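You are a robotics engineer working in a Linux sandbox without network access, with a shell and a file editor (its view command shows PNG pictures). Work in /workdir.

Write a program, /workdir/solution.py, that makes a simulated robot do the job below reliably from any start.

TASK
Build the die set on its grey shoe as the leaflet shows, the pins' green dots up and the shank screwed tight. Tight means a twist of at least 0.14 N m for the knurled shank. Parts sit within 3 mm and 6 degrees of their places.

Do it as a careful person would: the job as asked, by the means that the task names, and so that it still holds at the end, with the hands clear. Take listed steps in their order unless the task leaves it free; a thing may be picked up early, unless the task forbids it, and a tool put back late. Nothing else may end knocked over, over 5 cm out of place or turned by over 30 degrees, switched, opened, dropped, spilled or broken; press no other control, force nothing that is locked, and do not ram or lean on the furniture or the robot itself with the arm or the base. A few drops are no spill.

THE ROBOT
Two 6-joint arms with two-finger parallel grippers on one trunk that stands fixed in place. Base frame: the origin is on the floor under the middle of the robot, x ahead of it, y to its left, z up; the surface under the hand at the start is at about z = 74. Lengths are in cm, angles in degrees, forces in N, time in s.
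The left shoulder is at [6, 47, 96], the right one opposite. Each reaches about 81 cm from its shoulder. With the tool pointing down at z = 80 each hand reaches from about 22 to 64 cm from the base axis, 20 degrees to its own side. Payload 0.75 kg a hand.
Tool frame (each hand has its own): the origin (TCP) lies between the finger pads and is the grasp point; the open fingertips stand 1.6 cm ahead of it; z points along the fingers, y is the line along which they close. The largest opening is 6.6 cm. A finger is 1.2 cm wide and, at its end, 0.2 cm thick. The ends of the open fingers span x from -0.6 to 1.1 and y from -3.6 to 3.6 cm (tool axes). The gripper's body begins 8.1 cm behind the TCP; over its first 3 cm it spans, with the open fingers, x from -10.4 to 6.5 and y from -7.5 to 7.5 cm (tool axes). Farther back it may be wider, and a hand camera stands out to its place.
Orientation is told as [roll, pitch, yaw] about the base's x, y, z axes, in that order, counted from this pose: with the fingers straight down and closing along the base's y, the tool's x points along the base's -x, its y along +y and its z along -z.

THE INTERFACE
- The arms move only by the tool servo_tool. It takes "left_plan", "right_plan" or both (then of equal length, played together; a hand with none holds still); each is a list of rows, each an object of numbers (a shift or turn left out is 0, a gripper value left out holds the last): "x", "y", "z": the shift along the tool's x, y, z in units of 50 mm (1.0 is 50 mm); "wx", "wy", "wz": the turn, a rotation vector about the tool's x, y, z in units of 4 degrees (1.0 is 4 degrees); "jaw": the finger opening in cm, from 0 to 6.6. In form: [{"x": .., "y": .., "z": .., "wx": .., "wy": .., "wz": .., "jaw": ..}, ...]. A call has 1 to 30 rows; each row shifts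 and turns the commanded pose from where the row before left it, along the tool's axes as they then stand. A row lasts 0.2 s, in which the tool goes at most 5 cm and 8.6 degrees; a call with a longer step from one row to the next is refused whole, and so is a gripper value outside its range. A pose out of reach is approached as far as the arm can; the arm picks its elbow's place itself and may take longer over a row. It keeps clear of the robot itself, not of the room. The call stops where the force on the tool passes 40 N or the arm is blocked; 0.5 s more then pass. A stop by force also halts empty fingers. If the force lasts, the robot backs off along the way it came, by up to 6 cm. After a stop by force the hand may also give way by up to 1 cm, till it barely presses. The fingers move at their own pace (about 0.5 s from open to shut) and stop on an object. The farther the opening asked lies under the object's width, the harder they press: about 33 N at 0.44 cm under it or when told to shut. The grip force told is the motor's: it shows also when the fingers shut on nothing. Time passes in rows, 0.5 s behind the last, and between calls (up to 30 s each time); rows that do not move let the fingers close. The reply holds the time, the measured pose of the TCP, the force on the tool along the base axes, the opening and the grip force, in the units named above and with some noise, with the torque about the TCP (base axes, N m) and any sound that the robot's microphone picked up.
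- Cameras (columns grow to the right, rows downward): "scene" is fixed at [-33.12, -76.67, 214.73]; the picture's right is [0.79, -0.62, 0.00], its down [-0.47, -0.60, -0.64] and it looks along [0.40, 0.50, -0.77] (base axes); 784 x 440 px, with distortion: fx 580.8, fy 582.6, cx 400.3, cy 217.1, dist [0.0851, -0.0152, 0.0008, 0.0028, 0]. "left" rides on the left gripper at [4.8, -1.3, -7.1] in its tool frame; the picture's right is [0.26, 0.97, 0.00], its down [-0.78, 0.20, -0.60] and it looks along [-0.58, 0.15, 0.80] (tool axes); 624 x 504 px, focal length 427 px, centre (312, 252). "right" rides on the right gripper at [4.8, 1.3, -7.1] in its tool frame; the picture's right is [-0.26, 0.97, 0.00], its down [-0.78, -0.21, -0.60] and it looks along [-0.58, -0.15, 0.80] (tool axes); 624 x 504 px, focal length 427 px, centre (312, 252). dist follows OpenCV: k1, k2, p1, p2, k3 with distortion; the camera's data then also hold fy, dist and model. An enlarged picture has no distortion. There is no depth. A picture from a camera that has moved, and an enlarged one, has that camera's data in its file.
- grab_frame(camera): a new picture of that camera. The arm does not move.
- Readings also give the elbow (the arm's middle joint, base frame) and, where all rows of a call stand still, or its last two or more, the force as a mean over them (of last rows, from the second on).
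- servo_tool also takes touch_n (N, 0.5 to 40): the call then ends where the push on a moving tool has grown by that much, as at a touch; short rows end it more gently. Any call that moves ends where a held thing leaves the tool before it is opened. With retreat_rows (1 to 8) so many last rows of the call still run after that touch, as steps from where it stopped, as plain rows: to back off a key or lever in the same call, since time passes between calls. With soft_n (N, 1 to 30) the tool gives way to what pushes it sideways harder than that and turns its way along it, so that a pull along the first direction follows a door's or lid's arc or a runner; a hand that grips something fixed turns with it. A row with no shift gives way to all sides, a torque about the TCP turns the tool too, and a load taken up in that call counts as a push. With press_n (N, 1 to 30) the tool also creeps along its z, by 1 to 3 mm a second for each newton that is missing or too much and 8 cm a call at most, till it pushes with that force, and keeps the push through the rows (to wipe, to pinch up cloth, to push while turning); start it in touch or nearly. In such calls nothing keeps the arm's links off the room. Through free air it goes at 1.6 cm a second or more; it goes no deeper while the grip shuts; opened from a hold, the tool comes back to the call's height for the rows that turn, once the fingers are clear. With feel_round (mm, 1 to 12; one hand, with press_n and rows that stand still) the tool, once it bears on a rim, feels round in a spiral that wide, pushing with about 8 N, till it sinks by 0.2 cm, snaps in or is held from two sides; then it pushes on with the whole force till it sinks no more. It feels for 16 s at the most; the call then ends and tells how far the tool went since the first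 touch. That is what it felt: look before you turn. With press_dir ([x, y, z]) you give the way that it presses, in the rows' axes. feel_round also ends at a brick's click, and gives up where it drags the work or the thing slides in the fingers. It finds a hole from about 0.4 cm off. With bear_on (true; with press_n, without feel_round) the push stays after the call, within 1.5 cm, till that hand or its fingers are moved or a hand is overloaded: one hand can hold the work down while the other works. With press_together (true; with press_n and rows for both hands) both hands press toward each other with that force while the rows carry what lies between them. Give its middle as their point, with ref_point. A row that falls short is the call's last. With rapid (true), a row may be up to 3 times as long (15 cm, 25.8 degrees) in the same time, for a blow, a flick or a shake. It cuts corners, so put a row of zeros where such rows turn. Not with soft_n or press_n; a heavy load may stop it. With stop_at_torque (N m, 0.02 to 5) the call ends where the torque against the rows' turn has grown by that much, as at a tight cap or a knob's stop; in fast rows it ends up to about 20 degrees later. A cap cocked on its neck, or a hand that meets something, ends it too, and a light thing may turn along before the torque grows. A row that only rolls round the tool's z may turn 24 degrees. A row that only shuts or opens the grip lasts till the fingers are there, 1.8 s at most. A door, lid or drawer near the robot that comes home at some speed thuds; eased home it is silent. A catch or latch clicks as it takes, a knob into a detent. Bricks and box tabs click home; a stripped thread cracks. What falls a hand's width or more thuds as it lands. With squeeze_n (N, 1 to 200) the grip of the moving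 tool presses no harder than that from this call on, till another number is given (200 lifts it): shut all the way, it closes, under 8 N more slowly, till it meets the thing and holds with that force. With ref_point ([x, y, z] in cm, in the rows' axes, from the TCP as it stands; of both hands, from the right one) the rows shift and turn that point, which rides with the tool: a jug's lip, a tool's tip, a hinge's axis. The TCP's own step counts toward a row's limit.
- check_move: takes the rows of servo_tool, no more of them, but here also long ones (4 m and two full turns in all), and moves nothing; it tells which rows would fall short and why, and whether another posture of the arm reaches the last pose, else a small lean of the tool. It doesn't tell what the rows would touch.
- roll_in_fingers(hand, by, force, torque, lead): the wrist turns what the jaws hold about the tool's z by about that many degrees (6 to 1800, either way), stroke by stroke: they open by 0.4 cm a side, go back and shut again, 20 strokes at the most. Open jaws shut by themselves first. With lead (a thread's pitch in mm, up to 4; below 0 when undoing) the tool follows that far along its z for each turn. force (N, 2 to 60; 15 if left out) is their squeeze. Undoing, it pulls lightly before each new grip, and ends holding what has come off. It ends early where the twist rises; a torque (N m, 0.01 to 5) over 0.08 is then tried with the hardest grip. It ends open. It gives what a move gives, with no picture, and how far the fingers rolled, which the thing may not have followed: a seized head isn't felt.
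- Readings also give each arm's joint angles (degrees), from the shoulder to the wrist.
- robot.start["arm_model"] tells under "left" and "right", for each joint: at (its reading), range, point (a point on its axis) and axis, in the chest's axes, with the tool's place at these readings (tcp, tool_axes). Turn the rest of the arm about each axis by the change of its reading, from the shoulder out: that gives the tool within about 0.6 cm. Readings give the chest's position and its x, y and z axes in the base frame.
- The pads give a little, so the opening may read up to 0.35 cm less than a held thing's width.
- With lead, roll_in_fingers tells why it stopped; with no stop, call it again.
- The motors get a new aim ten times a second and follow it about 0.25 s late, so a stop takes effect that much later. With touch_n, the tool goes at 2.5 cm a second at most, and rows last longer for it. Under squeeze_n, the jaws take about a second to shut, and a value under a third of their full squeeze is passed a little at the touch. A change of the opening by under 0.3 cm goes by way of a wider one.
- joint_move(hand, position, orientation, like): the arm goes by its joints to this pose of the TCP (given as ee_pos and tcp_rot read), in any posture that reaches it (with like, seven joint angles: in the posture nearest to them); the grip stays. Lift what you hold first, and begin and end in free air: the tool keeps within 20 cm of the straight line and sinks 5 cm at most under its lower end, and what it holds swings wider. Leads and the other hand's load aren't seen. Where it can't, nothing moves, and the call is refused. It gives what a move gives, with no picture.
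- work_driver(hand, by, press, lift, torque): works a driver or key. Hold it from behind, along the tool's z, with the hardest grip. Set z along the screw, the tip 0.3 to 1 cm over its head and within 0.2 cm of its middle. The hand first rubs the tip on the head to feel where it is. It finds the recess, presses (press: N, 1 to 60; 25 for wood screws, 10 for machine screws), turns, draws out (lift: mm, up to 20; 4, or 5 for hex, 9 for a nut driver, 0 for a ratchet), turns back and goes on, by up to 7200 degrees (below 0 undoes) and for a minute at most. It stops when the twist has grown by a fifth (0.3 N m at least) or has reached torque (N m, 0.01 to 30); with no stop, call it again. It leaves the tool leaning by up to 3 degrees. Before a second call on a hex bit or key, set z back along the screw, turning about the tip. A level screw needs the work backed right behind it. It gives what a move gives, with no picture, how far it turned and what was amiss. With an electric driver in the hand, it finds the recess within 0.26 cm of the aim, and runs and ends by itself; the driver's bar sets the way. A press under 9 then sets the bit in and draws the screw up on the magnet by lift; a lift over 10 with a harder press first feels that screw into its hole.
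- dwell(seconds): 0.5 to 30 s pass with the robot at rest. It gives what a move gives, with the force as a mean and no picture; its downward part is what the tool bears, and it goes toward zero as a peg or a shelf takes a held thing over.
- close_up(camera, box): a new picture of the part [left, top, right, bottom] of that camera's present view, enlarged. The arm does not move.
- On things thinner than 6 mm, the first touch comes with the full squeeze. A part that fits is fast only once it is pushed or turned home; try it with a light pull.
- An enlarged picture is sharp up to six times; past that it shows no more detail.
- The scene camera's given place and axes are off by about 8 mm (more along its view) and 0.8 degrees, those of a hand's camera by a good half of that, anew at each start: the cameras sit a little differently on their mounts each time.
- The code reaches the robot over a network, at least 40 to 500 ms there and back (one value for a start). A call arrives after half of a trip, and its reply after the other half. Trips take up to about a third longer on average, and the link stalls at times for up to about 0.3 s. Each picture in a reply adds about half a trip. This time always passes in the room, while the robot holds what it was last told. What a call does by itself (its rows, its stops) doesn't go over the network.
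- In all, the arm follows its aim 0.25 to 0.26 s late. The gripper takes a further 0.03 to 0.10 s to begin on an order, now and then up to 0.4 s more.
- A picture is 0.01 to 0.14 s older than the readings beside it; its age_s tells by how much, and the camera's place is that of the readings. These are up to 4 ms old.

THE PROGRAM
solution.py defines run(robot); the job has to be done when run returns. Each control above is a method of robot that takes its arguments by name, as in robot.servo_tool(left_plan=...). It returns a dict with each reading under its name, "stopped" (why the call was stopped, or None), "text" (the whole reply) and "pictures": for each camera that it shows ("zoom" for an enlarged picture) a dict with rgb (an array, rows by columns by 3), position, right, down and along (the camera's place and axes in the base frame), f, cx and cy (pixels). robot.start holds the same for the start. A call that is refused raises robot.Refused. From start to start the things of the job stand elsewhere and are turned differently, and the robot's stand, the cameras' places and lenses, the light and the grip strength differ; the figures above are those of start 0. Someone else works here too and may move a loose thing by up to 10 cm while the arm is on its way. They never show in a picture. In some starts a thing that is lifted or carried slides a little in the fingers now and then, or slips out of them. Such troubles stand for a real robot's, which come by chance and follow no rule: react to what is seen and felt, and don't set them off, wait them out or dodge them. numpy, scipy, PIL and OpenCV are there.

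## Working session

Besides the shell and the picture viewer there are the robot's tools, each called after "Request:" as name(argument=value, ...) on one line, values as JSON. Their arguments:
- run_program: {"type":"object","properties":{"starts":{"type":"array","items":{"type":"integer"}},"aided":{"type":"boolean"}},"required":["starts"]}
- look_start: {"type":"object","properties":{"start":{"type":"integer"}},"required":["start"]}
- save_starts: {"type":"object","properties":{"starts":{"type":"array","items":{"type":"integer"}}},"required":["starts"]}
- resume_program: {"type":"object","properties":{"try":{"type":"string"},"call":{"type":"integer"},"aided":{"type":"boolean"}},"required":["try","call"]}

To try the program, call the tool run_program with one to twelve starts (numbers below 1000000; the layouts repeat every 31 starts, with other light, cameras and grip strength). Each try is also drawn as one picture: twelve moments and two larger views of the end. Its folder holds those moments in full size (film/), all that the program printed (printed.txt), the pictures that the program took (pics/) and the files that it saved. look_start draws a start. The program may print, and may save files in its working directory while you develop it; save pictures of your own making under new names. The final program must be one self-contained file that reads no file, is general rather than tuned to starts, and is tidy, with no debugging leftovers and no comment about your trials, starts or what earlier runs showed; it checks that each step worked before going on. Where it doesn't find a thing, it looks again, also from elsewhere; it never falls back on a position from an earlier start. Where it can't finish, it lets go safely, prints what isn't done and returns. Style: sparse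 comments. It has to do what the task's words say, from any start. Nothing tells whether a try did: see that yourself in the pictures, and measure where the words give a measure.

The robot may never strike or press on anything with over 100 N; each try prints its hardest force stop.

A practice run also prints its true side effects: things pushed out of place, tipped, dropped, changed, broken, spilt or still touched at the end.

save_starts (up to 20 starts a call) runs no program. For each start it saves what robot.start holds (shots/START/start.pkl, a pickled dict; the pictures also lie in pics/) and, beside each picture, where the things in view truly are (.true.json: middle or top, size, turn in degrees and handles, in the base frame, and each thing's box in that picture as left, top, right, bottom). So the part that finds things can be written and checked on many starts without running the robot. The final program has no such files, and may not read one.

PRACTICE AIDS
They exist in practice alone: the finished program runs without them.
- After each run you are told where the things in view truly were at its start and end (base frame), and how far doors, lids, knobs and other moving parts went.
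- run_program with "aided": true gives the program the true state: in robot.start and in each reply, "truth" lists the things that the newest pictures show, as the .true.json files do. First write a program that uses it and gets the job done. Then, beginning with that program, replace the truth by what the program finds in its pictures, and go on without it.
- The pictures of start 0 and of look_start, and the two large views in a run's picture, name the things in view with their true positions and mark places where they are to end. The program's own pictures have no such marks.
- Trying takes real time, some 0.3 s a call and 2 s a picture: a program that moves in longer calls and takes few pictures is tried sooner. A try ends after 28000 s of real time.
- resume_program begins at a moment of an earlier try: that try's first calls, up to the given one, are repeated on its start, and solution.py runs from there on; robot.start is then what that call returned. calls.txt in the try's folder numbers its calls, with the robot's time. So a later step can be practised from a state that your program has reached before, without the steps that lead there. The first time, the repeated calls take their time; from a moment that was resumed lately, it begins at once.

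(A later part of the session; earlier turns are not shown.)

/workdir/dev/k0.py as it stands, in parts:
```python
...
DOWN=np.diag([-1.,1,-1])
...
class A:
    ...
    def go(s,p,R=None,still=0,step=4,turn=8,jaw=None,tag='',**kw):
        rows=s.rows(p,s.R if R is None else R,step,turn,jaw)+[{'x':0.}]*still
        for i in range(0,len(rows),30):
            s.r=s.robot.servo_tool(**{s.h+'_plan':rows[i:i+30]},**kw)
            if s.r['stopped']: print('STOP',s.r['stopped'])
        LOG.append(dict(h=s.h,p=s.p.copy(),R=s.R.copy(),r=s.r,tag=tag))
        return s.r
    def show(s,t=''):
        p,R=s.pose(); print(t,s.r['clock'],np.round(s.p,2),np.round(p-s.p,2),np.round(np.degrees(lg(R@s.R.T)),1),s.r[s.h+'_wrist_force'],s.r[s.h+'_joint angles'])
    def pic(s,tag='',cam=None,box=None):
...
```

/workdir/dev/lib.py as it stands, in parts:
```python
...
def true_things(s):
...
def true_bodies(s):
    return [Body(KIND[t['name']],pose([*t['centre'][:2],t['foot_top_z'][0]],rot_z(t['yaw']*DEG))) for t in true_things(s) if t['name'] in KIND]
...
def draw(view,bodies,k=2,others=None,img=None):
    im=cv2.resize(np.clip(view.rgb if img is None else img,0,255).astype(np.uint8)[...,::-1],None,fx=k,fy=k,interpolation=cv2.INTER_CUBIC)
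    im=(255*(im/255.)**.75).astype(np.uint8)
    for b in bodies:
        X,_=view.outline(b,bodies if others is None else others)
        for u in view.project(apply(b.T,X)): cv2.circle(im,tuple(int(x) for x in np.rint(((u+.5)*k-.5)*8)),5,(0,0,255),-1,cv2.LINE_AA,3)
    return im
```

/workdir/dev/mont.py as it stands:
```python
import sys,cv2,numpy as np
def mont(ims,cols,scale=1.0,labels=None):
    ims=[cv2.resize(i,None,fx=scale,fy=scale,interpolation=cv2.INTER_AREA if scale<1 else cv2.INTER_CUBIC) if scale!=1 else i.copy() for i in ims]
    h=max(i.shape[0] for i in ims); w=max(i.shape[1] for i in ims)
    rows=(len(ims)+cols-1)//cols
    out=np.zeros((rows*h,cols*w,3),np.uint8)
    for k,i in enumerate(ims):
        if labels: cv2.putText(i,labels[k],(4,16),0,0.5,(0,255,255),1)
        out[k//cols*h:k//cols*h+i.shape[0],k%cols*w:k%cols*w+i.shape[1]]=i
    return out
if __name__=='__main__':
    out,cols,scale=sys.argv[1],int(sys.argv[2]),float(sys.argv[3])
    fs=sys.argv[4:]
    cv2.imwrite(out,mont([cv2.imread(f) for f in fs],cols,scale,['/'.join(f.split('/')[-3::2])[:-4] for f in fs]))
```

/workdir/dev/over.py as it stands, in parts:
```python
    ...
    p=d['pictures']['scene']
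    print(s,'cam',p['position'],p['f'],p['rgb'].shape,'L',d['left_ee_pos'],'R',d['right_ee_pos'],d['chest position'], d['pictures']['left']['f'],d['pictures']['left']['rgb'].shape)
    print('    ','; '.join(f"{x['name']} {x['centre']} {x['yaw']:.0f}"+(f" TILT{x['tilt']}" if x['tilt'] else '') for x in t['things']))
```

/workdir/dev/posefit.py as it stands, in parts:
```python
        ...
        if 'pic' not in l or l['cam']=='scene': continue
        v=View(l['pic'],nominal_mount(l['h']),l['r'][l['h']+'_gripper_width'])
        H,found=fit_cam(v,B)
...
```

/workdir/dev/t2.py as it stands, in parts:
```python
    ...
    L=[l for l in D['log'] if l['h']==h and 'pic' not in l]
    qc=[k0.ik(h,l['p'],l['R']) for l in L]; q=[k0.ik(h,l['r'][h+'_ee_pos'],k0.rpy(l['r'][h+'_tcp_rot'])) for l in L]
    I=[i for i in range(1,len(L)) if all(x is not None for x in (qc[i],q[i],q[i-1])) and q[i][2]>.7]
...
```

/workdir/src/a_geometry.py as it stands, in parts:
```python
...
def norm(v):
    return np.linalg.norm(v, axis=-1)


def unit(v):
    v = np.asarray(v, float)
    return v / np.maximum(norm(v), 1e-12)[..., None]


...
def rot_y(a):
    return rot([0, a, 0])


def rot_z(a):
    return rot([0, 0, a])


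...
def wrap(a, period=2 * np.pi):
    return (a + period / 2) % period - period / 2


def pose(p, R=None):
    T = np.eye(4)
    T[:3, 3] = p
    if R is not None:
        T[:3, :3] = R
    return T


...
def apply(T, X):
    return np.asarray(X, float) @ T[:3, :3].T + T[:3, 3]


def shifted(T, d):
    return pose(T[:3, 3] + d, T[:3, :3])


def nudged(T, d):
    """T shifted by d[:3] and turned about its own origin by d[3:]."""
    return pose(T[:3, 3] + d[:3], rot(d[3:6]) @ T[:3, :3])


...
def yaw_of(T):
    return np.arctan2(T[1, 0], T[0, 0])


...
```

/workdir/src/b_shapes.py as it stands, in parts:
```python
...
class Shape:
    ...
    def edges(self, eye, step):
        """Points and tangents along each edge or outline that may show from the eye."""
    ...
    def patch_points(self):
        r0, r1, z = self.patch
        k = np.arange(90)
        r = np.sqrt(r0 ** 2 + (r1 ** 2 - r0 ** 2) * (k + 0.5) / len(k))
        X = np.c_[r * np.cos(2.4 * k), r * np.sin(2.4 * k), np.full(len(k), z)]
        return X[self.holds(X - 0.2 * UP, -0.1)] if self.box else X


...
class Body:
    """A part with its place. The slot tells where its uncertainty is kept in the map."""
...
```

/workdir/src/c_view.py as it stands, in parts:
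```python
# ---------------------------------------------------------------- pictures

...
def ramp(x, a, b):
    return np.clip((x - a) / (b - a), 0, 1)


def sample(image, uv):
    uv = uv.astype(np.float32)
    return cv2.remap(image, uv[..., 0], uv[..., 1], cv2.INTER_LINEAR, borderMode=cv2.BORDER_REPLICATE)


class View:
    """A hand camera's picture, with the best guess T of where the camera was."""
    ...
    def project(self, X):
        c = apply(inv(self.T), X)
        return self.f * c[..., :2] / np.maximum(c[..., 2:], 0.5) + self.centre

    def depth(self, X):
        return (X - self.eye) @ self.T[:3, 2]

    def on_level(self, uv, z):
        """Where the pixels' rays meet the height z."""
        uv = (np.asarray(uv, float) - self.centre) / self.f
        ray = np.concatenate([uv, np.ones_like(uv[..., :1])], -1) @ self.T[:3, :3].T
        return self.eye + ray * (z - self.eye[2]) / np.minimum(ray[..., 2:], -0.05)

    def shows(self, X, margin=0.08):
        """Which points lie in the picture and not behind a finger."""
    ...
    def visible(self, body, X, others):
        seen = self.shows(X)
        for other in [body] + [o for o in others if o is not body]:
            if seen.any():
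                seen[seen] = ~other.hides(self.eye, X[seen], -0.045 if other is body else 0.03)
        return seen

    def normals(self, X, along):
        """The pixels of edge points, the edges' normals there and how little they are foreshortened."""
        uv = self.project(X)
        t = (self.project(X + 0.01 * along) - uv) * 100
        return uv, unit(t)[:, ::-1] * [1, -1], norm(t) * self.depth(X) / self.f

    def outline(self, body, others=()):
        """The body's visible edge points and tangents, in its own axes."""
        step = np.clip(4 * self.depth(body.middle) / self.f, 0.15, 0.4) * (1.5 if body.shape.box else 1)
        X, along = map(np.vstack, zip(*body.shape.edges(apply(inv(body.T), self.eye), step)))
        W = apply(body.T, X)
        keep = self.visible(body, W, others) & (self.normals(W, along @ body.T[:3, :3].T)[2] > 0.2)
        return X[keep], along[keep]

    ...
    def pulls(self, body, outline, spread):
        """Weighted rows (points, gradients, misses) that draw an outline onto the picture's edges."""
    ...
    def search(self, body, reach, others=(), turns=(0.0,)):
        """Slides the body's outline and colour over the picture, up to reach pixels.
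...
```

```bash
cd /workdir; cat > src/d_arm.py <<'E'
# ---------------------------------------------------------------- the arms

OPEN = 6.6
# How far each joint's aim can go to and fro before the joint follows.
PLAY = np.array([0.3, 1.25, 0.7, 0.3, 0.3, 0.4]) * DEG
# What is unknown about an arm: joint zeros, give under weight, base shift, camera mount, the rest.
ZEROS, GIVE, BASE, MOUNT, REST = slice(0, 6), slice(6, 9), slice(9, 12), slice(12, 18), slice(18, 24)
ARM_SPREAD = np.r_[np.array([1, 0.8, 0.8, 2.5, 2.5, 2.5, 0.3, 0.3, 0.4]) * DEG, [0.6] * 3,
                   [0.4] * 3, [0.5 * DEG] * 3, [0.05] * 3, [0.15 * DEG] * 3]


class Arm:
    """One arm: its readings, its aim, and what has been learnt about where it truly is."""

    def __init__(self, robot, side):
        self.robot, self.side = robot, side
        self.sign = 1 if side == "left" else -1
        model = robot.start["arm_model"][side]
        points = np.array(model["point"] + [model["tcp"]])
        self.shoulder = points[1] + robot.start["chest position"]
        self.links = norm(np.diff(points[[1, 3, 5, 7]], axis=0))
        self.take(robot.start)
        self.aim = pose(self.read[:3, 3], self.read[:3, :3])
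        self.slack = np.zeros(6)
        self.errors, self.slot = np.zeros(len(ARM_SPREAD)), None
        first = View(robot.start["pictures"][side], np.eye(4), self.jaw)
        self.nominal = pose([4.81, -1.26 * self.sign, -7.09], self.read[:3, :3].T @ first.told[:3, :3])
        self.bias = (first.told @ inv(self.nominal))[:3, 3] - self.read[:3, 3]
        self.tint, self.looked_from = first.tint, first.told
        self.held, self.grip = None, None

    def take(self, reply):
        roll, pitch, yaw = np.array(reply[self.side + "_tcp_rot"]) * DEG
        self.read = pose(reply[self.side + "_ee_pos"], rot_z(yaw) @ rot_y(pitch) @ rot([roll, 0, 0]) @ DOWN)
        self.jaw = reply[self.side + "_gripper_width"]
        self.force = np.array(reply[self.side + "_wrist_force"])
        self.reply = reply

    def forward(self, q):
        """The tool's pose, and a point on each joint's axis with that axis."""
        axes, R = [], np.eye(3)
        for angle, turn in zip(q, (rot_z, rot_y, rot_y, rot_z, rot_y, rot_z)):
            R = R @ turn(angle)
            axes.append(R)
        elbow = self.shoulder + self.links[0] * axes[1][:, 2]
        wrist = elbow + self.links[1] * axes[2][:, 2]
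        return (pose(wrist + self.links[2] * R[:, 2], R), np.array([self.shoulder] * 2 + [elbow] + [wrist] * 3),
                np.array([A[:, i] for A, i in zip(axes, (2, 1, 1, 2, 1, 2))]))

    def joints(self, T):
        upper, fore, hand = self.links
        w = T[:3, 3] - hand * T[:3, 2] - self.shoulder
        bend = np.arccos(np.clip((w @ w - upper ** 2 - fore ** 2) / (2 * upper * fore), -1, 1))
        swivel = np.arctan2(w[1], w[0])
        lift = np.arctan2(np.hypot(w[0], w[1]), w[2]) - np.arctan2(fore * np.sin(bend), upper + fore * np.cos(bend))
        M = (rot_z(swivel) @ rot_y(lift + bend)).T @ T[:3, :3]
        return np.array([swivel, lift, bend, np.arctan2(M[1, 2], M[0, 2]), np.arccos(np.clip(M[2, 2], -1, 1)),
                         np.arctan2(M[2, 1], -M[2, 0])])

    def jacobian(self, q, point):
        _, points, axes = self.forward(q)
        return np.c_[np.cross(axes, point - points), axes].T

    def error_map(self, read):
        """The matrix that takes the arm's errors to the nudge from the read pose to the true one."""
        q = self.joints(read)
        J = self.jacobian(q, read[:3, 3])
        weight = np.sin([q[1], q[1] + q[2], q[1] + q[2] + q[4]])
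        return np.c_[J, J[:, [1, 2, 4]] * weight, np.eye(6)[:, :3], np.zeros((6, 6)), np.eye(6)]

    def true(self, read):
        return nudged(shifted(read, self.bias), self.error_map(read) @ self.errors)

    def reading_for(self, T):
        read = T
        for _ in range(3):
            read = nudged(read, gap(self.true(read), T))
        return read

    @property
    def tool(self):
        return self.true(self.read)

    @property
    def mount(self):
        return nudged(self.nominal, self.errors[MOUNT])

    def heading_to(self, p):
        return np.arctan2(p[1] - self.shoulder[1], p[0] - self.shoulder[0])

    def spare(self, T):
        """How many degrees the joints have to spare with the tool truly at T."""
        read = nudged(T, -self.error_map(T) @ self.errors)
        q = self.joints(read) / DEG
        return min(81 - q[1], (q[2] - 10) / 2.5, 160 - q[2], 110 - abs(q[3]), q[4] - 2, 125 - q[4], 172 - abs(q[5]))

    def call(self, name, **arguments):
        self.take(getattr(self.robot, name)(**arguments))
        return self.reply

    def send(self, aims, step=4.0, turn=8.0, wait=0, jaw=None, **options):
        """Moves the aim through the given poses. Gives why the move was stopped, or None."""
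        rows, before, aimed = [], self.joints(self.read), self.joints(self.aim)
        for aim in aims:
            d = gap(self.aim, aim)
            n = int(max(norm(d[:3]) / step, norm(d[3:]) / DEG / turn)) + 1
            for _ in range(n):
                R = self.aim[:3, :3].T
                values = np.r_[R @ d[:3] / 5, R @ d[3:] / (4 * DEG)] / n
                rows.append(dict(zip(("x", "y", "z", "wx", "wy", "wz"), values.tolist())))
                self.aim = nudged(self.aim, d / n)
        rows += [{"x": 0.0} for _ in range(wait)]
        if jaw is not None:
            rows[0]["jaw"] = float(jaw)
        for i in range(0, len(rows), 30):
            stopped = self.call("servo_tool", **{self.side + "_plan": rows[i:i + 30]}, **options)["stopped"]
            if stopped:
                self.aim, self.slack = self.read, np.zeros(6)
                return stopped
        went = wrap(self.joints(self.read) - before)
        self.slack = np.clip(self.slack + wrap(self.joints(self.aim) - aimed) - went, -PLAY / 2, PLAY / 2)
        self.slack = np.where(abs(went) > 0.2 * DEG, np.sign(went) * PLAY / 2, self.slack)
        return None

    def go(self, *poses, **options):
        """A coarse move through true poses."""
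        return self.send([self.reading_for(T) for T in poses], **options)

    def edge_to(self, T, point=(0, 0, 0), wrist_only=False, **options):
        """One small move toward the true pose T that first takes up the joints' play."""
        tool, q = self.tool, self.joints(self.read)
        wanted = np.r_[apply(T, point) - apply(tool, point), gap(tool, T)[3:]]
        J = self.jacobian(q, apply(self.read, point))
        weight = np.array([1, 1, 0, 0.1, 0.1, 3] if wrist_only else [1, 1, 1, 10, 10, 10])
        A = J * weight[:, None] * ([0, 0, 0, 1, 1, 1] if wrist_only else 1)
        dq = np.linalg.solve(A.T @ A + 0.3 * np.eye(6), A.T @ (weight * wanted))
        dq += 0.75 * ramp(abs(dq), 0.04 * DEG, 0.16 * DEG) * (np.sign(dq) * PLAY / 2 - self.slack)
        return self.send([nudged(self.aim, self.jacobian(q, self.read[:3, 3]) @ dq)], **options)

    def settle(self, T, point=(0, 0, 0), within=0.04, tries=12):
        """Closes in on the true pose T, most exactly with the given point of the tool."""
        for attempt in range(tries):
            tool = self.tool
            miss = apply(T, point) - apply(tool, point)
            ease = 1 + 0.15 * attempt
            roughly = (norm(miss[:2]) < max(0.15, within) * ease and abs(miss[2]) < max(0.12, within) * ease
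                       and norm(gap(tool, T)[3:]) < max(0.5, 4 * within) * DEG * ease)
            if roughly and norm(miss[:2]) < within:
                return True
            if self.edge_to(T, point, wrist_only=roughly, step=1.0, turn=3.0, wait=1):
                break
        return False

    def picture(self):
        view = View(self.robot.grab_frame(camera=self.side)["pictures"][self.side], self.mount, self.jaw, self.tint)
        view.arm, self.tint = self, view.tint
        return view

    def place_camera(self, view):
        """Sets the view's pose by what is known now. Gives its nudge for each of the arm's errors."""
        read = shifted(view.told @ inv(self.nominal), -self.bias)
        tool, J = self.true(read), self.error_map(read)
        view.mount = self.mount
        view.T = tool @ view.mount
        J[:3] += np.cross(J[3:].T, view.eye - tool[:3, 3]).T
        J[:, MOUNT] = np.kron(np.eye(2), tool[:3, :3])
        return J


def fit_mount(arm, views):
    """The camera's nudge on its mount, with its covariance, from the fingers' outlines."""
    t = np.linspace(0.1, 0.9, 12)[:, None]
    points = np.vstack([a + (b - a) * t for a, b in FINGER_LINES])
    along = np.repeat(unit(FINGER_LINES[:, 1] - FINGER_LINES[:, 0]), len(t), axis=0)
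    prior, d = np.diag(ARM_SPREAD[MOUNT] ** -2.0), np.zeros(6)
    for reach in (60, 45, 30, 20, 12, 8, 5, 3, 3):
        H, g = prior.copy(), -prior @ d
        for view, side in itertools.product(views, (1, -1)):
            view.T = nudged(arm.nominal, d)
            X = (points + [0, view.jaw / 2, 0]) * [1, side, 1]
            uv, n, _ = view.normals(X, along * [1, side, 1] * side)
            k = np.arange(-reach, reach + 0.1, 0.25)
            line, width = uv[:, None] + n[:, None] * k[:, None], n[:, None] * (1 + reach / 20)
            inner, outer = (sample(view.rgb, line + s * width)[..., 1] for s in (-1, 1))
            step = (outer - inner) / (outer + inner + 30 if reach > 6 else 150)
            miss, z = k[step.argmax(1)], view.depth(X)
            good = (step.max(1) > 0.1) & (abs(miss) < reach) & (uv > 4).all(1) & (uv < view.size - 5).all(1)
            G = np.c_[n, -(n * (uv - view.centre)).sum(1) / view.f] @ view.T[:3, :3].T * (view.f / z)[:, None]
            J = -np.c_[G, np.cross(X - view.eye, G)]
            w = good / (1 + (4 * miss / reach) ** 2) / max(1.0, reach / 5) ** 2
            H, g = H + J.T @ (J * w[:, None]), g + J.T @ (w * miss)
        d = d + np.linalg.solve(H, g)
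    return d, np.linalg.inv(H)


E
cat > src/e_map.py <<'E'
# ---------------------------------------------------------------- the map of the bench

COUNTS = {"shoe": 1, "holder": 1, "plate": 1, "spring": 2, "bush": 2, "shank": 1, "punch": 1, "pin": 2,
          "post": 1, "button": 1}
AREA = np.array([[15.0, -44.0], [80.0, 62.0]])
SPIGOT = {"button": 0.9, "post": 1.1}
ENOUGH = {"pin": 0.2, "punch": 0.36}


def spread_of(level=0.0, height=0.0, lean=0.0, yaw=0.0):
    return np.array([level, level, height, lean * DEG, lean * DEG, yaw * DEG])


def top_view(view, colour, z, cell):
    """The picture's colour map laid on the height z, and where on it the camera sees."""
    x, y = (np.arange(a, b, cell) for a, b in AREA.T)
    X = np.stack(np.broadcast_arrays(x[:, None], y, z), -1).astype(float)
    uv = view.project(X)
    seen = (uv > 3).all(2) & (uv < view.size - 4).all(2) & (view.depth(X) < 75)
    seen[seen] = view.shows(X[seen], 0.15)
    return X, sample(view.colour(colour), uv) * seen, seen.astype(np.float32)


def smear(image, kernel):
    return cv2.filter2D(image, -1, kernel.astype(np.float32) / kernel.sum(), borderType=cv2.BORDER_CONSTANT)


def sightings(view, kind):
    """Rough upright poses at which the picture has the part's colour with bare bench round it."""
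    shape = SHAPES[kind]
    r0, r1, z = shape.patch
    cell = 0.5 if shape.box else 0.25
    X, colour, seen = top_view(view, shape.colour, TABLE + z, cell)
    bench = sample(view.colour("bench"), view.project(X)) * seen
    k = cell * np.arange(-int((shape.radius + 2.5) / cell), int((shape.radius + 2.5) / cell) + 1)
    x, y = np.broadcast_arrays(k[:, None], k)
    yaws, scores = np.arange(0, 180, 12) * DEG if shape.box else [0.0], []
    for yaw in yaws:
        if shape.box:
            out = shape.distance(np.dstack([x, y, 0 * x + z / 2]) @ rot_z(yaw))
            own, rim = out < 0, (out > 0.8) & (out < 2.3)
            around = rim
        else:
            r = np.hypot(x, y)
            own, rim = (r >= r0 - 0.05) & (r <= r1 + 0.05), (r > shape.radius + 0.2) & (r < shape.radius + 1.0)
            around = (r > shape.radius + 0.5) & (r < shape.radius + 2.5)
        own_seen, rim_seen = smear(seen, own), smear(seen, rim) + 1e-3
        score = smear(colour, own) / np.maximum(own_seen, 0.7) - smear(colour, rim) / rim_seen
        scores.append(score * (smear(bench, around) > 0.25) * (own_seen > 0.6))
    best, score = np.argmax(scores, axis=0), np.max(scores, axis=0)
    found = []
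    while len(found) < COUNTS[kind] + 2 and score.max() > 0.2:
        at = np.unravel_index(score.argmax(), score.shape)
        found.append(pose([*X[at][:2], TABLE], rot_z(yaws[best[at]])))
        score[norm(X - X[at]) < (5 if shape.box else 2.5)] = 0
    return found + [T @ pose(0, rot_z(np.pi)) for T in found if kind == "shoe"]


class Leaflet:
    """The standing leaflet as an obstacle: a wedge that rises away from its front edge."""

    HALF, SLOPE, HEIGHT = 21.0, 64 * DEG, 26.5

    def __init__(self, views):
        paper, bench = 0, 0
        for view in views:
            X, green, seen = top_view(view, "bench", TABLE, 0.5)
            paper, bench = paper + seen - green, bench + green
        vote = ((paper - 2 * bench) / (paper + 2 * bench + 0.3)).astype(np.float32)
        k = 0.5 * np.arange(-52, 53)
        grid = np.dstack(np.broadcast_arrays(k[:, None], k, 0))
        self.T, best = None, 0.25
        for yaw in np.arange(-24, 25, 2) * DEG:
            x, y, _ = (grid @ rot_z(yaw)).transpose(2, 0, 1)
            sheet = (x > 0) & (x < 2.5) & (abs(y) < self.HALF)
            before = (abs(x) < 2.5) & (abs(y) < self.HALF + 3) & ~sheet
            beside = before & (x > 0)
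            score = 0.45 * (smear(vote, sheet) - smear(vote, before)) - 0.1 * smear(vote, beside)
            score *= X[..., 0] > 48
            if score.max() > best:
                best = score.max()
                self.T = pose(X[np.unravel_index(score.argmax(), score.shape)], rot_z(yaw))

    def distance(self, X):
        if self.T is None:
            return np.full(len(X), 99.0)
        x, y, z = apply(inv(self.T), X).T
        return np.max([z * np.cos(self.SLOPE) - x * np.sin(self.SLOPE), abs(y) - self.HALF - 2, z - self.HEIGHT], axis=0)


class Map:
    """One Kalman filter over the parts' poses and the arms' errors."""

    def __init__(self, arms):
        self.arms, self.bodies, self.leaflet = arms, [], None
        self.P = np.zeros((0, 0))
        for arm in arms:
            self.enter(arm, ARM_SPREAD)

    def enter(self, item, spread):
        """Gives the item its slot, with nothing known beyond the spread."""
        if item.slot is None:
            item.slot = np.arange(len(spread)) + len(self.P)
            self.P = np.pad(self.P, (0, len(spread)))
        self.P[item.slot], self.P[:, item.slot] = 0, 0
        self.loosen(item, spread)

    def loosen(self, item, spread):
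        self.P[item.slot, item.slot] += spread ** 2

    def add(self, body, spread):
        self.bodies.append(body)
        self.enter(body, spread)

    def of(self, kind):
        return [b for b in self.bodies if b.kind == kind]

    def missing(self):
        held = [arm.held.kind for arm in self.arms if arm.held]
        return [kind for kind, n in COUNTS.items() if len(self.of(kind)) + held.count(kind) < n]

    def set_mount(self, arm, views):
        at = arm.slot[MOUNT]
        arm.errors[MOUNT], self.P[np.ix_(at, at)] = fit_mount(arm, views)

    def shift(self, view, d):
        for arm in self.arms:
            arm.errors = arm.errors + d[arm.slot]
        for body in self.bodies:
            body.T = nudged(body.T, d[body.slot])
        J = view.arm.place_camera(view)
        if view.arm.held:
            view.arm.held.T = view.tool @ view.arm.grip
        return J

    def rows(self, view, camera, body, X, G):
        """How measures along G at the body's points X change with the state."""
        J = np.zeros((len(X), len(self.P)))
        J[:, view.arm.slot] = -np.c_[G, np.cross(X - view.eye, G)] @ camera
        J[:, body.slot] = np.c_[G, np.cross(X - body.T[:3, 3], G)]
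        return J

    def screens(self, view):
        return self.bodies + ([view.arm.held] if view.arm.held else [])

    def match(self, view):
        """Finds the known bodies one by one, each narrowing the search for the next.

        Gives the shift that it made to the state, the bodies found and those plainly not there.
        """
        total, P = np.zeros(len(self.P)), self.P.copy()
        camera = self.shift(view, total)
        found, absent, order = [], [], list(COUNTS)
        for body in sorted(self.bodies, key=lambda b: order.index(b.kind)):
            if not 2 < view.depth(body.middle) < 70 or abs(view.project(body.middle) - view.centre).max() > 700:
                continue
            X = apply(body.T, view.outline(body, self.screens(view))[0])
            if len(X) < (40 if body.shape.box else 20):
                continue
            centre = X.mean(0)
            z, uv = view.depth(centre), view.project(centre)
            G = np.c_[np.eye(2), (view.centre - uv) / view.f] @ view.T[:3, :3].T * view.f / z
            J = self.rows(view, camera, body, np.array([centre] * 2), G)
            spin = np.zeros(len(P))
            spin[view.arm.slot], spin[body.slot[5]] = -camera[5], 1
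            steps = int(min(5, 1.3 * np.sqrt(spin @ P @ spin) / DEG)) if body.shape.box else 0
            S = J @ P @ J.T
            reach = min(110, 3 * np.sqrt(np.linalg.eigvalsh(S).max()) + 0.12 * view.f / z + 2)
            score, slid, turn = view.search(body, reach, self.screens(view), 2 * DEG * np.arange(-steps, steps + 1))
            body.score = score
            if score < 0.75 * ENOUGH.get(body.kind, 0.4):
                patch = apply(body.T, body.shape.patch_points())
                if z < 45 and view.visible(body, patch, self.screens(view)).mean() > 0.9:
                    absent.append(body)
                continue
            turned = body.T[:3, 3] + rot_z(turn) @ (centre - body.T[:3, 3])
            miss, noise = slid + view.project(turned) - uv, [0.1 * view.f / z + 1.5] * 2
            if steps:
                J, miss, noise = np.vstack([J, spin]), np.r_[miss, turn], noise + [1.5 * DEG]
            K = P @ J.T @ np.linalg.inv(J @ P @ J.T + np.diag(noise) ** 2)
            total, P = total + K @ miss, P - K @ J @ P
            camera = self.shift(view, K @ miss)
            found.append(body)
        return total, found, absent

    def refine(self, view, total, found):
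        """Draws the outlines of the bodies found onto the picture's edges. Gives those that fit."""
        camera, after = self.shift(view, 0 * total), self.P
        for i, spread in enumerate((4, 3, 2.5, 2, 1.6, 1.4, 1.4)):
            if i in (0, 3):
                outlines = {body: view.outline(body, self.screens(view)) for body in found}
            H, g, kept = np.zeros_like(self.P), np.zeros(len(self.P)), []
            for body in (b for b in found if len(outlines[b][0]) >= 10):
                X, G, miss, body.fit = view.pulls(body, outlines[body], spread)
                if i < 4 or body.fit > 0.3:
                    J = self.rows(view, camera, body, X, G)
                    H, g = H + J.T @ J, g + J.T @ (miss + J @ total)
                    kept.append(body)
            after = np.linalg.solve(np.eye(len(H)) + self.P @ H, self.P)
            camera, total, found = self.shift(view, after @ g - total), after @ g, kept
        self.P = (after + after.T) / 2
        return found

    def discover(self, view):
        """Adds the missing parts that the picture shows. Tells whether there were any."""
        count = len(self.bodies)
        for kind in self.missing():
            guesses = sightings(view, kind)
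            for holder in self.of("holder") if kind in SPIGOT else ():
                guesses += [holder.T @ pose([x, 0, 4.0 - SPIGOT[kind]]) for x in (-6, 6)]
            tried = []
            for T in guesses:
                body, on_bench = Body(kind, T), T[2, 3] < TABLE + 1
                if not view.shows(body.middle[None])[0]:
                    continue
                for reach, turns in ((1.6, (-8, -4, 0, 4, 8)), (0.4, (-2, 0, 2))) if on_bench else ((0.4, (0,)),):
                    top = apply(body.T, [0, 0, body.shape.patch[2]])
                    score, slid, turn = view.search(body, reach * view.f / view.depth(top), self.screens(view),
                                                    np.array(turns if body.shape.box else (0,)) * DEG)
                    body.T = nudged(body.T, np.r_[view.on_level(view.project(top) + slid, top[2]) - top, 0, 0, turn])
                body.score = score
                tried.append((score - (0.15 if on_bench and kind in SPIGOT else 0), len(tried), body))
            for score, _, body in sorted(tried, reverse=True):
                top = apply(body.T, [0, 0, body.shape.height])
                middle = top if body.T[2, 3] > TABLE + 1 else np.r_[body.xy, TABLE + 1]
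                free = all(o.shape.distance(apply(inv(o.T), middle)) > 0.8 for o in self.bodies)
                if score > ENOUGH.get(kind, 0.4) and free and kind in self.missing():
                    self.add(body, spread_of(1.0, 0.01, 0.1, 3 if body.shape.box else 0))
        return len(self.bodies) > count

    def update(self, view):
        """Takes in a picture. Gives the bodies that it shows."""
        arm = view.arm
        moved = gap(arm.looked_from, view.told)
        keep, at = np.exp(-0.05 - norm(moved[:3]) / 12 - norm(moved[3:])), arm.slot[REST]
        arm.looked_from = view.told
        arm.errors[REST] *= keep
        self.P[at] *= keep
        self.P[:, at] *= keep
        self.P[at, at] += (1 - keep ** 2) * ARM_SPREAD[REST] ** 2
        for body in self.bodies:
            self.loosen(body, spread_of(0.015, yaw=0.05 if body.shape.box else 0))
        total, found, absent = self.match(view)
        if self.missing() and self.discover(view):
            self.shift(view, -np.pad(total, (0, len(self.P) - len(total))))
            total, found, absent = self.match(view)
        view.absent = absent
        return self.refine(view, total, found)


E
cat > dev/replay8.py <<'E'
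from lib import *
class Fake:
    def __init__(s,start): s.start=start
def mk(arm,l):
    v=View(l['pic'],arm.mount,l['r'][l['h']+'_gripper_width'],arm.tint); v.arm=arm; return v
for s in map(int,sys.argv[1:]):
    D=pickle.load(open(f'runs/008_start{s}/log.pkl','rb')); TB=true_bodies(s)
    arms={h:Arm(Fake(D['start']),h) for h in ('left','right')}; M=Map(list(arms.values()))
    P=[l for l in D['log'] if l.get('cam') in arms]
    for h,a in arms.items():
        M.set_mount(a,[mk(a,l) for l in P if l['h']==h and l['tag']=='jaw'][:3:2]); print(h,a.errors[MOUNT]*[1,1,1,57,57,57])
    SV=[]
    def err(b):
        t=min([t for t in TB if t.kind==b.kind],key=lambda t:norm(t.xy-b.xy)); return b.T[:3,3]-t.T[:3,3]
    for l in [l for l in P if l['tag']=='survey']:
        t=time.time(); v=mk(arms[l['h']],l); n=len(M.bodies); f=M.update(v); SV.append(v)
        print(round(time.time()-t,1),' '.join(f"{b.kind}:{b.score:.2f}/{b.fit:.2f}" for b in f),'| absent',[(b.kind,round(b.score,2)) for b in v.absent])
    print('missing',M.missing(),' '.join(f"{b.kind}{np.round(err(b)[:2],1)}" for b in M.bodies))
    L=Leaflet(SV); print('leaflet',L.T[:3,3],yaw_of(L.T)/DEG,[(t['centre'],t['yaw']) for t in true_things(s) if t['name']=='leaflet'])
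    cv2.imwrite(f'v/s{s}.png',mont([draw(v,M.bodies,1) for v in SV],4,.62))
    sc={};ab=[];rest=[];t=time.time()
    for l in [l for l in P if l['tag'] not in('survey','jaw')]:
        v=mk(arms[l['h']],l); f=M.update(v); ab+=[(b.kind,round(b.score,2)) for b in v.absent]; rest.append(v.arm.errors[REST].copy())
        for b in f: sc.setdefault(b.kind,[]).append(b.score)
    print(round((time.time()-t)/len(rest),2),{k:np.round(np.percentile(x,[10,50]),2).tolist() for k,x in sc.items()},'absent',ab)
    e0=err(M.of('shoe')[0]); print('rest',np.std(rest,0)*[1,1,1,57,57,57],e0,' '.join(f"{b.kind}{np.round((err(b)-e0)[:2],2)}" for b in M.bodies))
E
python3 dev/replay8.py 1 9
```

```text
left [-0.122 -0.095  0.157 -0.072 -0.336 -0.004]
right [-0.322 -0.063  0.261  0.111 -0.546 -0.051]
2.3 bush:0.77/0.84 bush:0.66/0.45 pin:0.48/0.81 | absent []
2.2 spring:0.91/0.94 bush:0.64/0.92 bush:0.91/0.48 pin:0.49/0.64 pin:0.64/0.88 | absent []
2.6 shoe:0.74/0.72 spring:0.90/0.99 bush:0.87/0.87 pin:0.55/0.84 | absent []
2.4 shoe:0.91/0.90 plate:0.40/0.34 spring:0.55/0.92 spring:0.93/0.94 bush:0.82/0.90 bush:0.84/0.48 punch:0.37/0.35 pin:0.61/0.78 pin:0.60/0.95 | absent []
1.4 holder:0.84/0.96 plate:0.32/0.33 spring:0.94/0.97 post:0.93/0.91 | absent []
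1.0 holder:0.98/0.94 spring:0.93/0.98 post:0.93/0.90 button:0.72/0.83 | absent []
0.6 shoe:0.81/0.88 holder:0.98/1.00 spring:0.93/0.99 pin:0.70/0.90 post:0.93/0.91 button:0.92/0.86 | absent []
1.0 shoe:0.90/0.95 holder:0.87/0.88 spring:0.94/0.97 shank:0.55/0.77 pin:0.57/0.94 button:0.81/0.87 | absent [('plate', 0.15), ('punch', 0.1)]
missing [] bush[1.3 0.3] bush[0.9 0.6] pin[1.2 0.3] spring[1.3 0.2] pin[1.4 0.4] shoe[1.4 0.3] spring[1.5 0.3] plate[-32.9  11.8] punch[-19.3  27.1] holder[1.4 0.2] post[1.5 0.2] button[1.4 0.2] shank[1.5 0.1]
leaflet [71.  1. 74.] 0.0 []
0.22 {'shoe': [0.81, 0.89], 'spring': [0.9, 0.94], 'bush': [0.81, 0.83], 'pin': [0.62, 0.69], 'shank': [0.74, 0.79], 'holder': [0.82, 0.9], 'button': [0.61, 0.74], 'post': [0.9, 0.92], 'plate': [0.48, 0.48]} absent []
rest [0.017 0.017 0.023 0.047 0.03  0.038] [1.241 0.267 0.003] bush[-0.11 -0.  ] bush[-0.32  0.26] pin[-0.13  0.02] spring[-0.07 -0.03] pin[0.02 0.16] shoe[0. 0.] spring[0.09 0.11] plate[-34.1   11.56] punch[-20.61  26.89] holder[ 0.09 -0.11] post[ 0.17 -0.13] button[ 0.07 -0.1 ] shank[ 0.18 -0.1 ]
left [-0.016 -0.201 -0.546  0.01   0.009 -0.168]
right [-0.302 -0.229 -0.095  0.53   0.187 -0.268]
2.4 bush:0.78/0.80 bush:0.76/0.85 pin:0.54/0.84 pin:0.54/0.79 | absent []
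2.1 spring:0.60/0.47 bush:0.79/0.88 bush:0.85/0.82 pin:0.55/0.59 pin:0.61/0.85 | absent []
2.2 shoe:0.70/0.73 punch:0.68/0.84 pin:0.57/0.87 pin:0.62/0.84 | absent []
1.6 shoe:0.93/0.95 holder:0.57/0.44 spring:0.87/0.37 spring:0.75/0.95 bush:0.81/0.82 punch:0.80/0.91 pin:0.68/0.88 | absent []
1.3 plate:0.67/0.89 post:0.86/0.83 | absent []
0.6 plate:0.88/0.91 | absent [('post', 0.24)]
0.6 shoe:0.73/0.83 plate:0.89/0.93 punch:0.69/0.83 | absent [('post', 0.09)]
1.0 shoe:0.89/0.91 plate:0.83/0.89 bush:0.88/0.81 shank:0.80/0.84 punch:0.69/0.69 pin:0.62/0.86 | absent [('holder', 0.22)]
missing ['button'] bush[-0.2  1.2] bush[-0.2  1.1] pin[-0.2  1.1] pin[-0.2  1.1] spring[11.   2.7] shoe[-0.1  1. ] punch[0. 1.] holder[-21.   14.4] spring[-0.2  1. ] plate[0. 1.] post[1.9 1.1] shank[0.1 0.8]
leaflet [70.  10.5 74. ] 2.0 [([78.7, 9.5, 87.3], -89.0)]
0.32 {'shoe': [0.84, 0.89], 'spring': [0.85, 0.91], 'punch': [0.69, 0.74], 'pin': [0.55, 0.65], 'plate': [0.72, 0.81], 'bush': [0.7, 0.78], 'shank': [0.79, 0.84], 'holder': [0.45, 0.45]} absent [('post', 0.03), ('post', 0.06), ('post', 0.01), ('post', 0.09), ('button', 0.23)]
rest [0.024 0.022 0.023 0.072 0.051 0.051] [-0.079  0.985  0.005] bush[-0.07  0.16] bush[-0.14 -0.02] pin[-0.09  0.03] pin[-0.06  0.11] spring[11.21  1.64] shoe[0. 0.] punch[0.09 0.02] holder[-20.93  13.37] spring[-0.11 -0.06] plate[0.15 0.01] post[2.02 0.15] shank[ 0.16 -0.15] button[24.32 32.74]
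```

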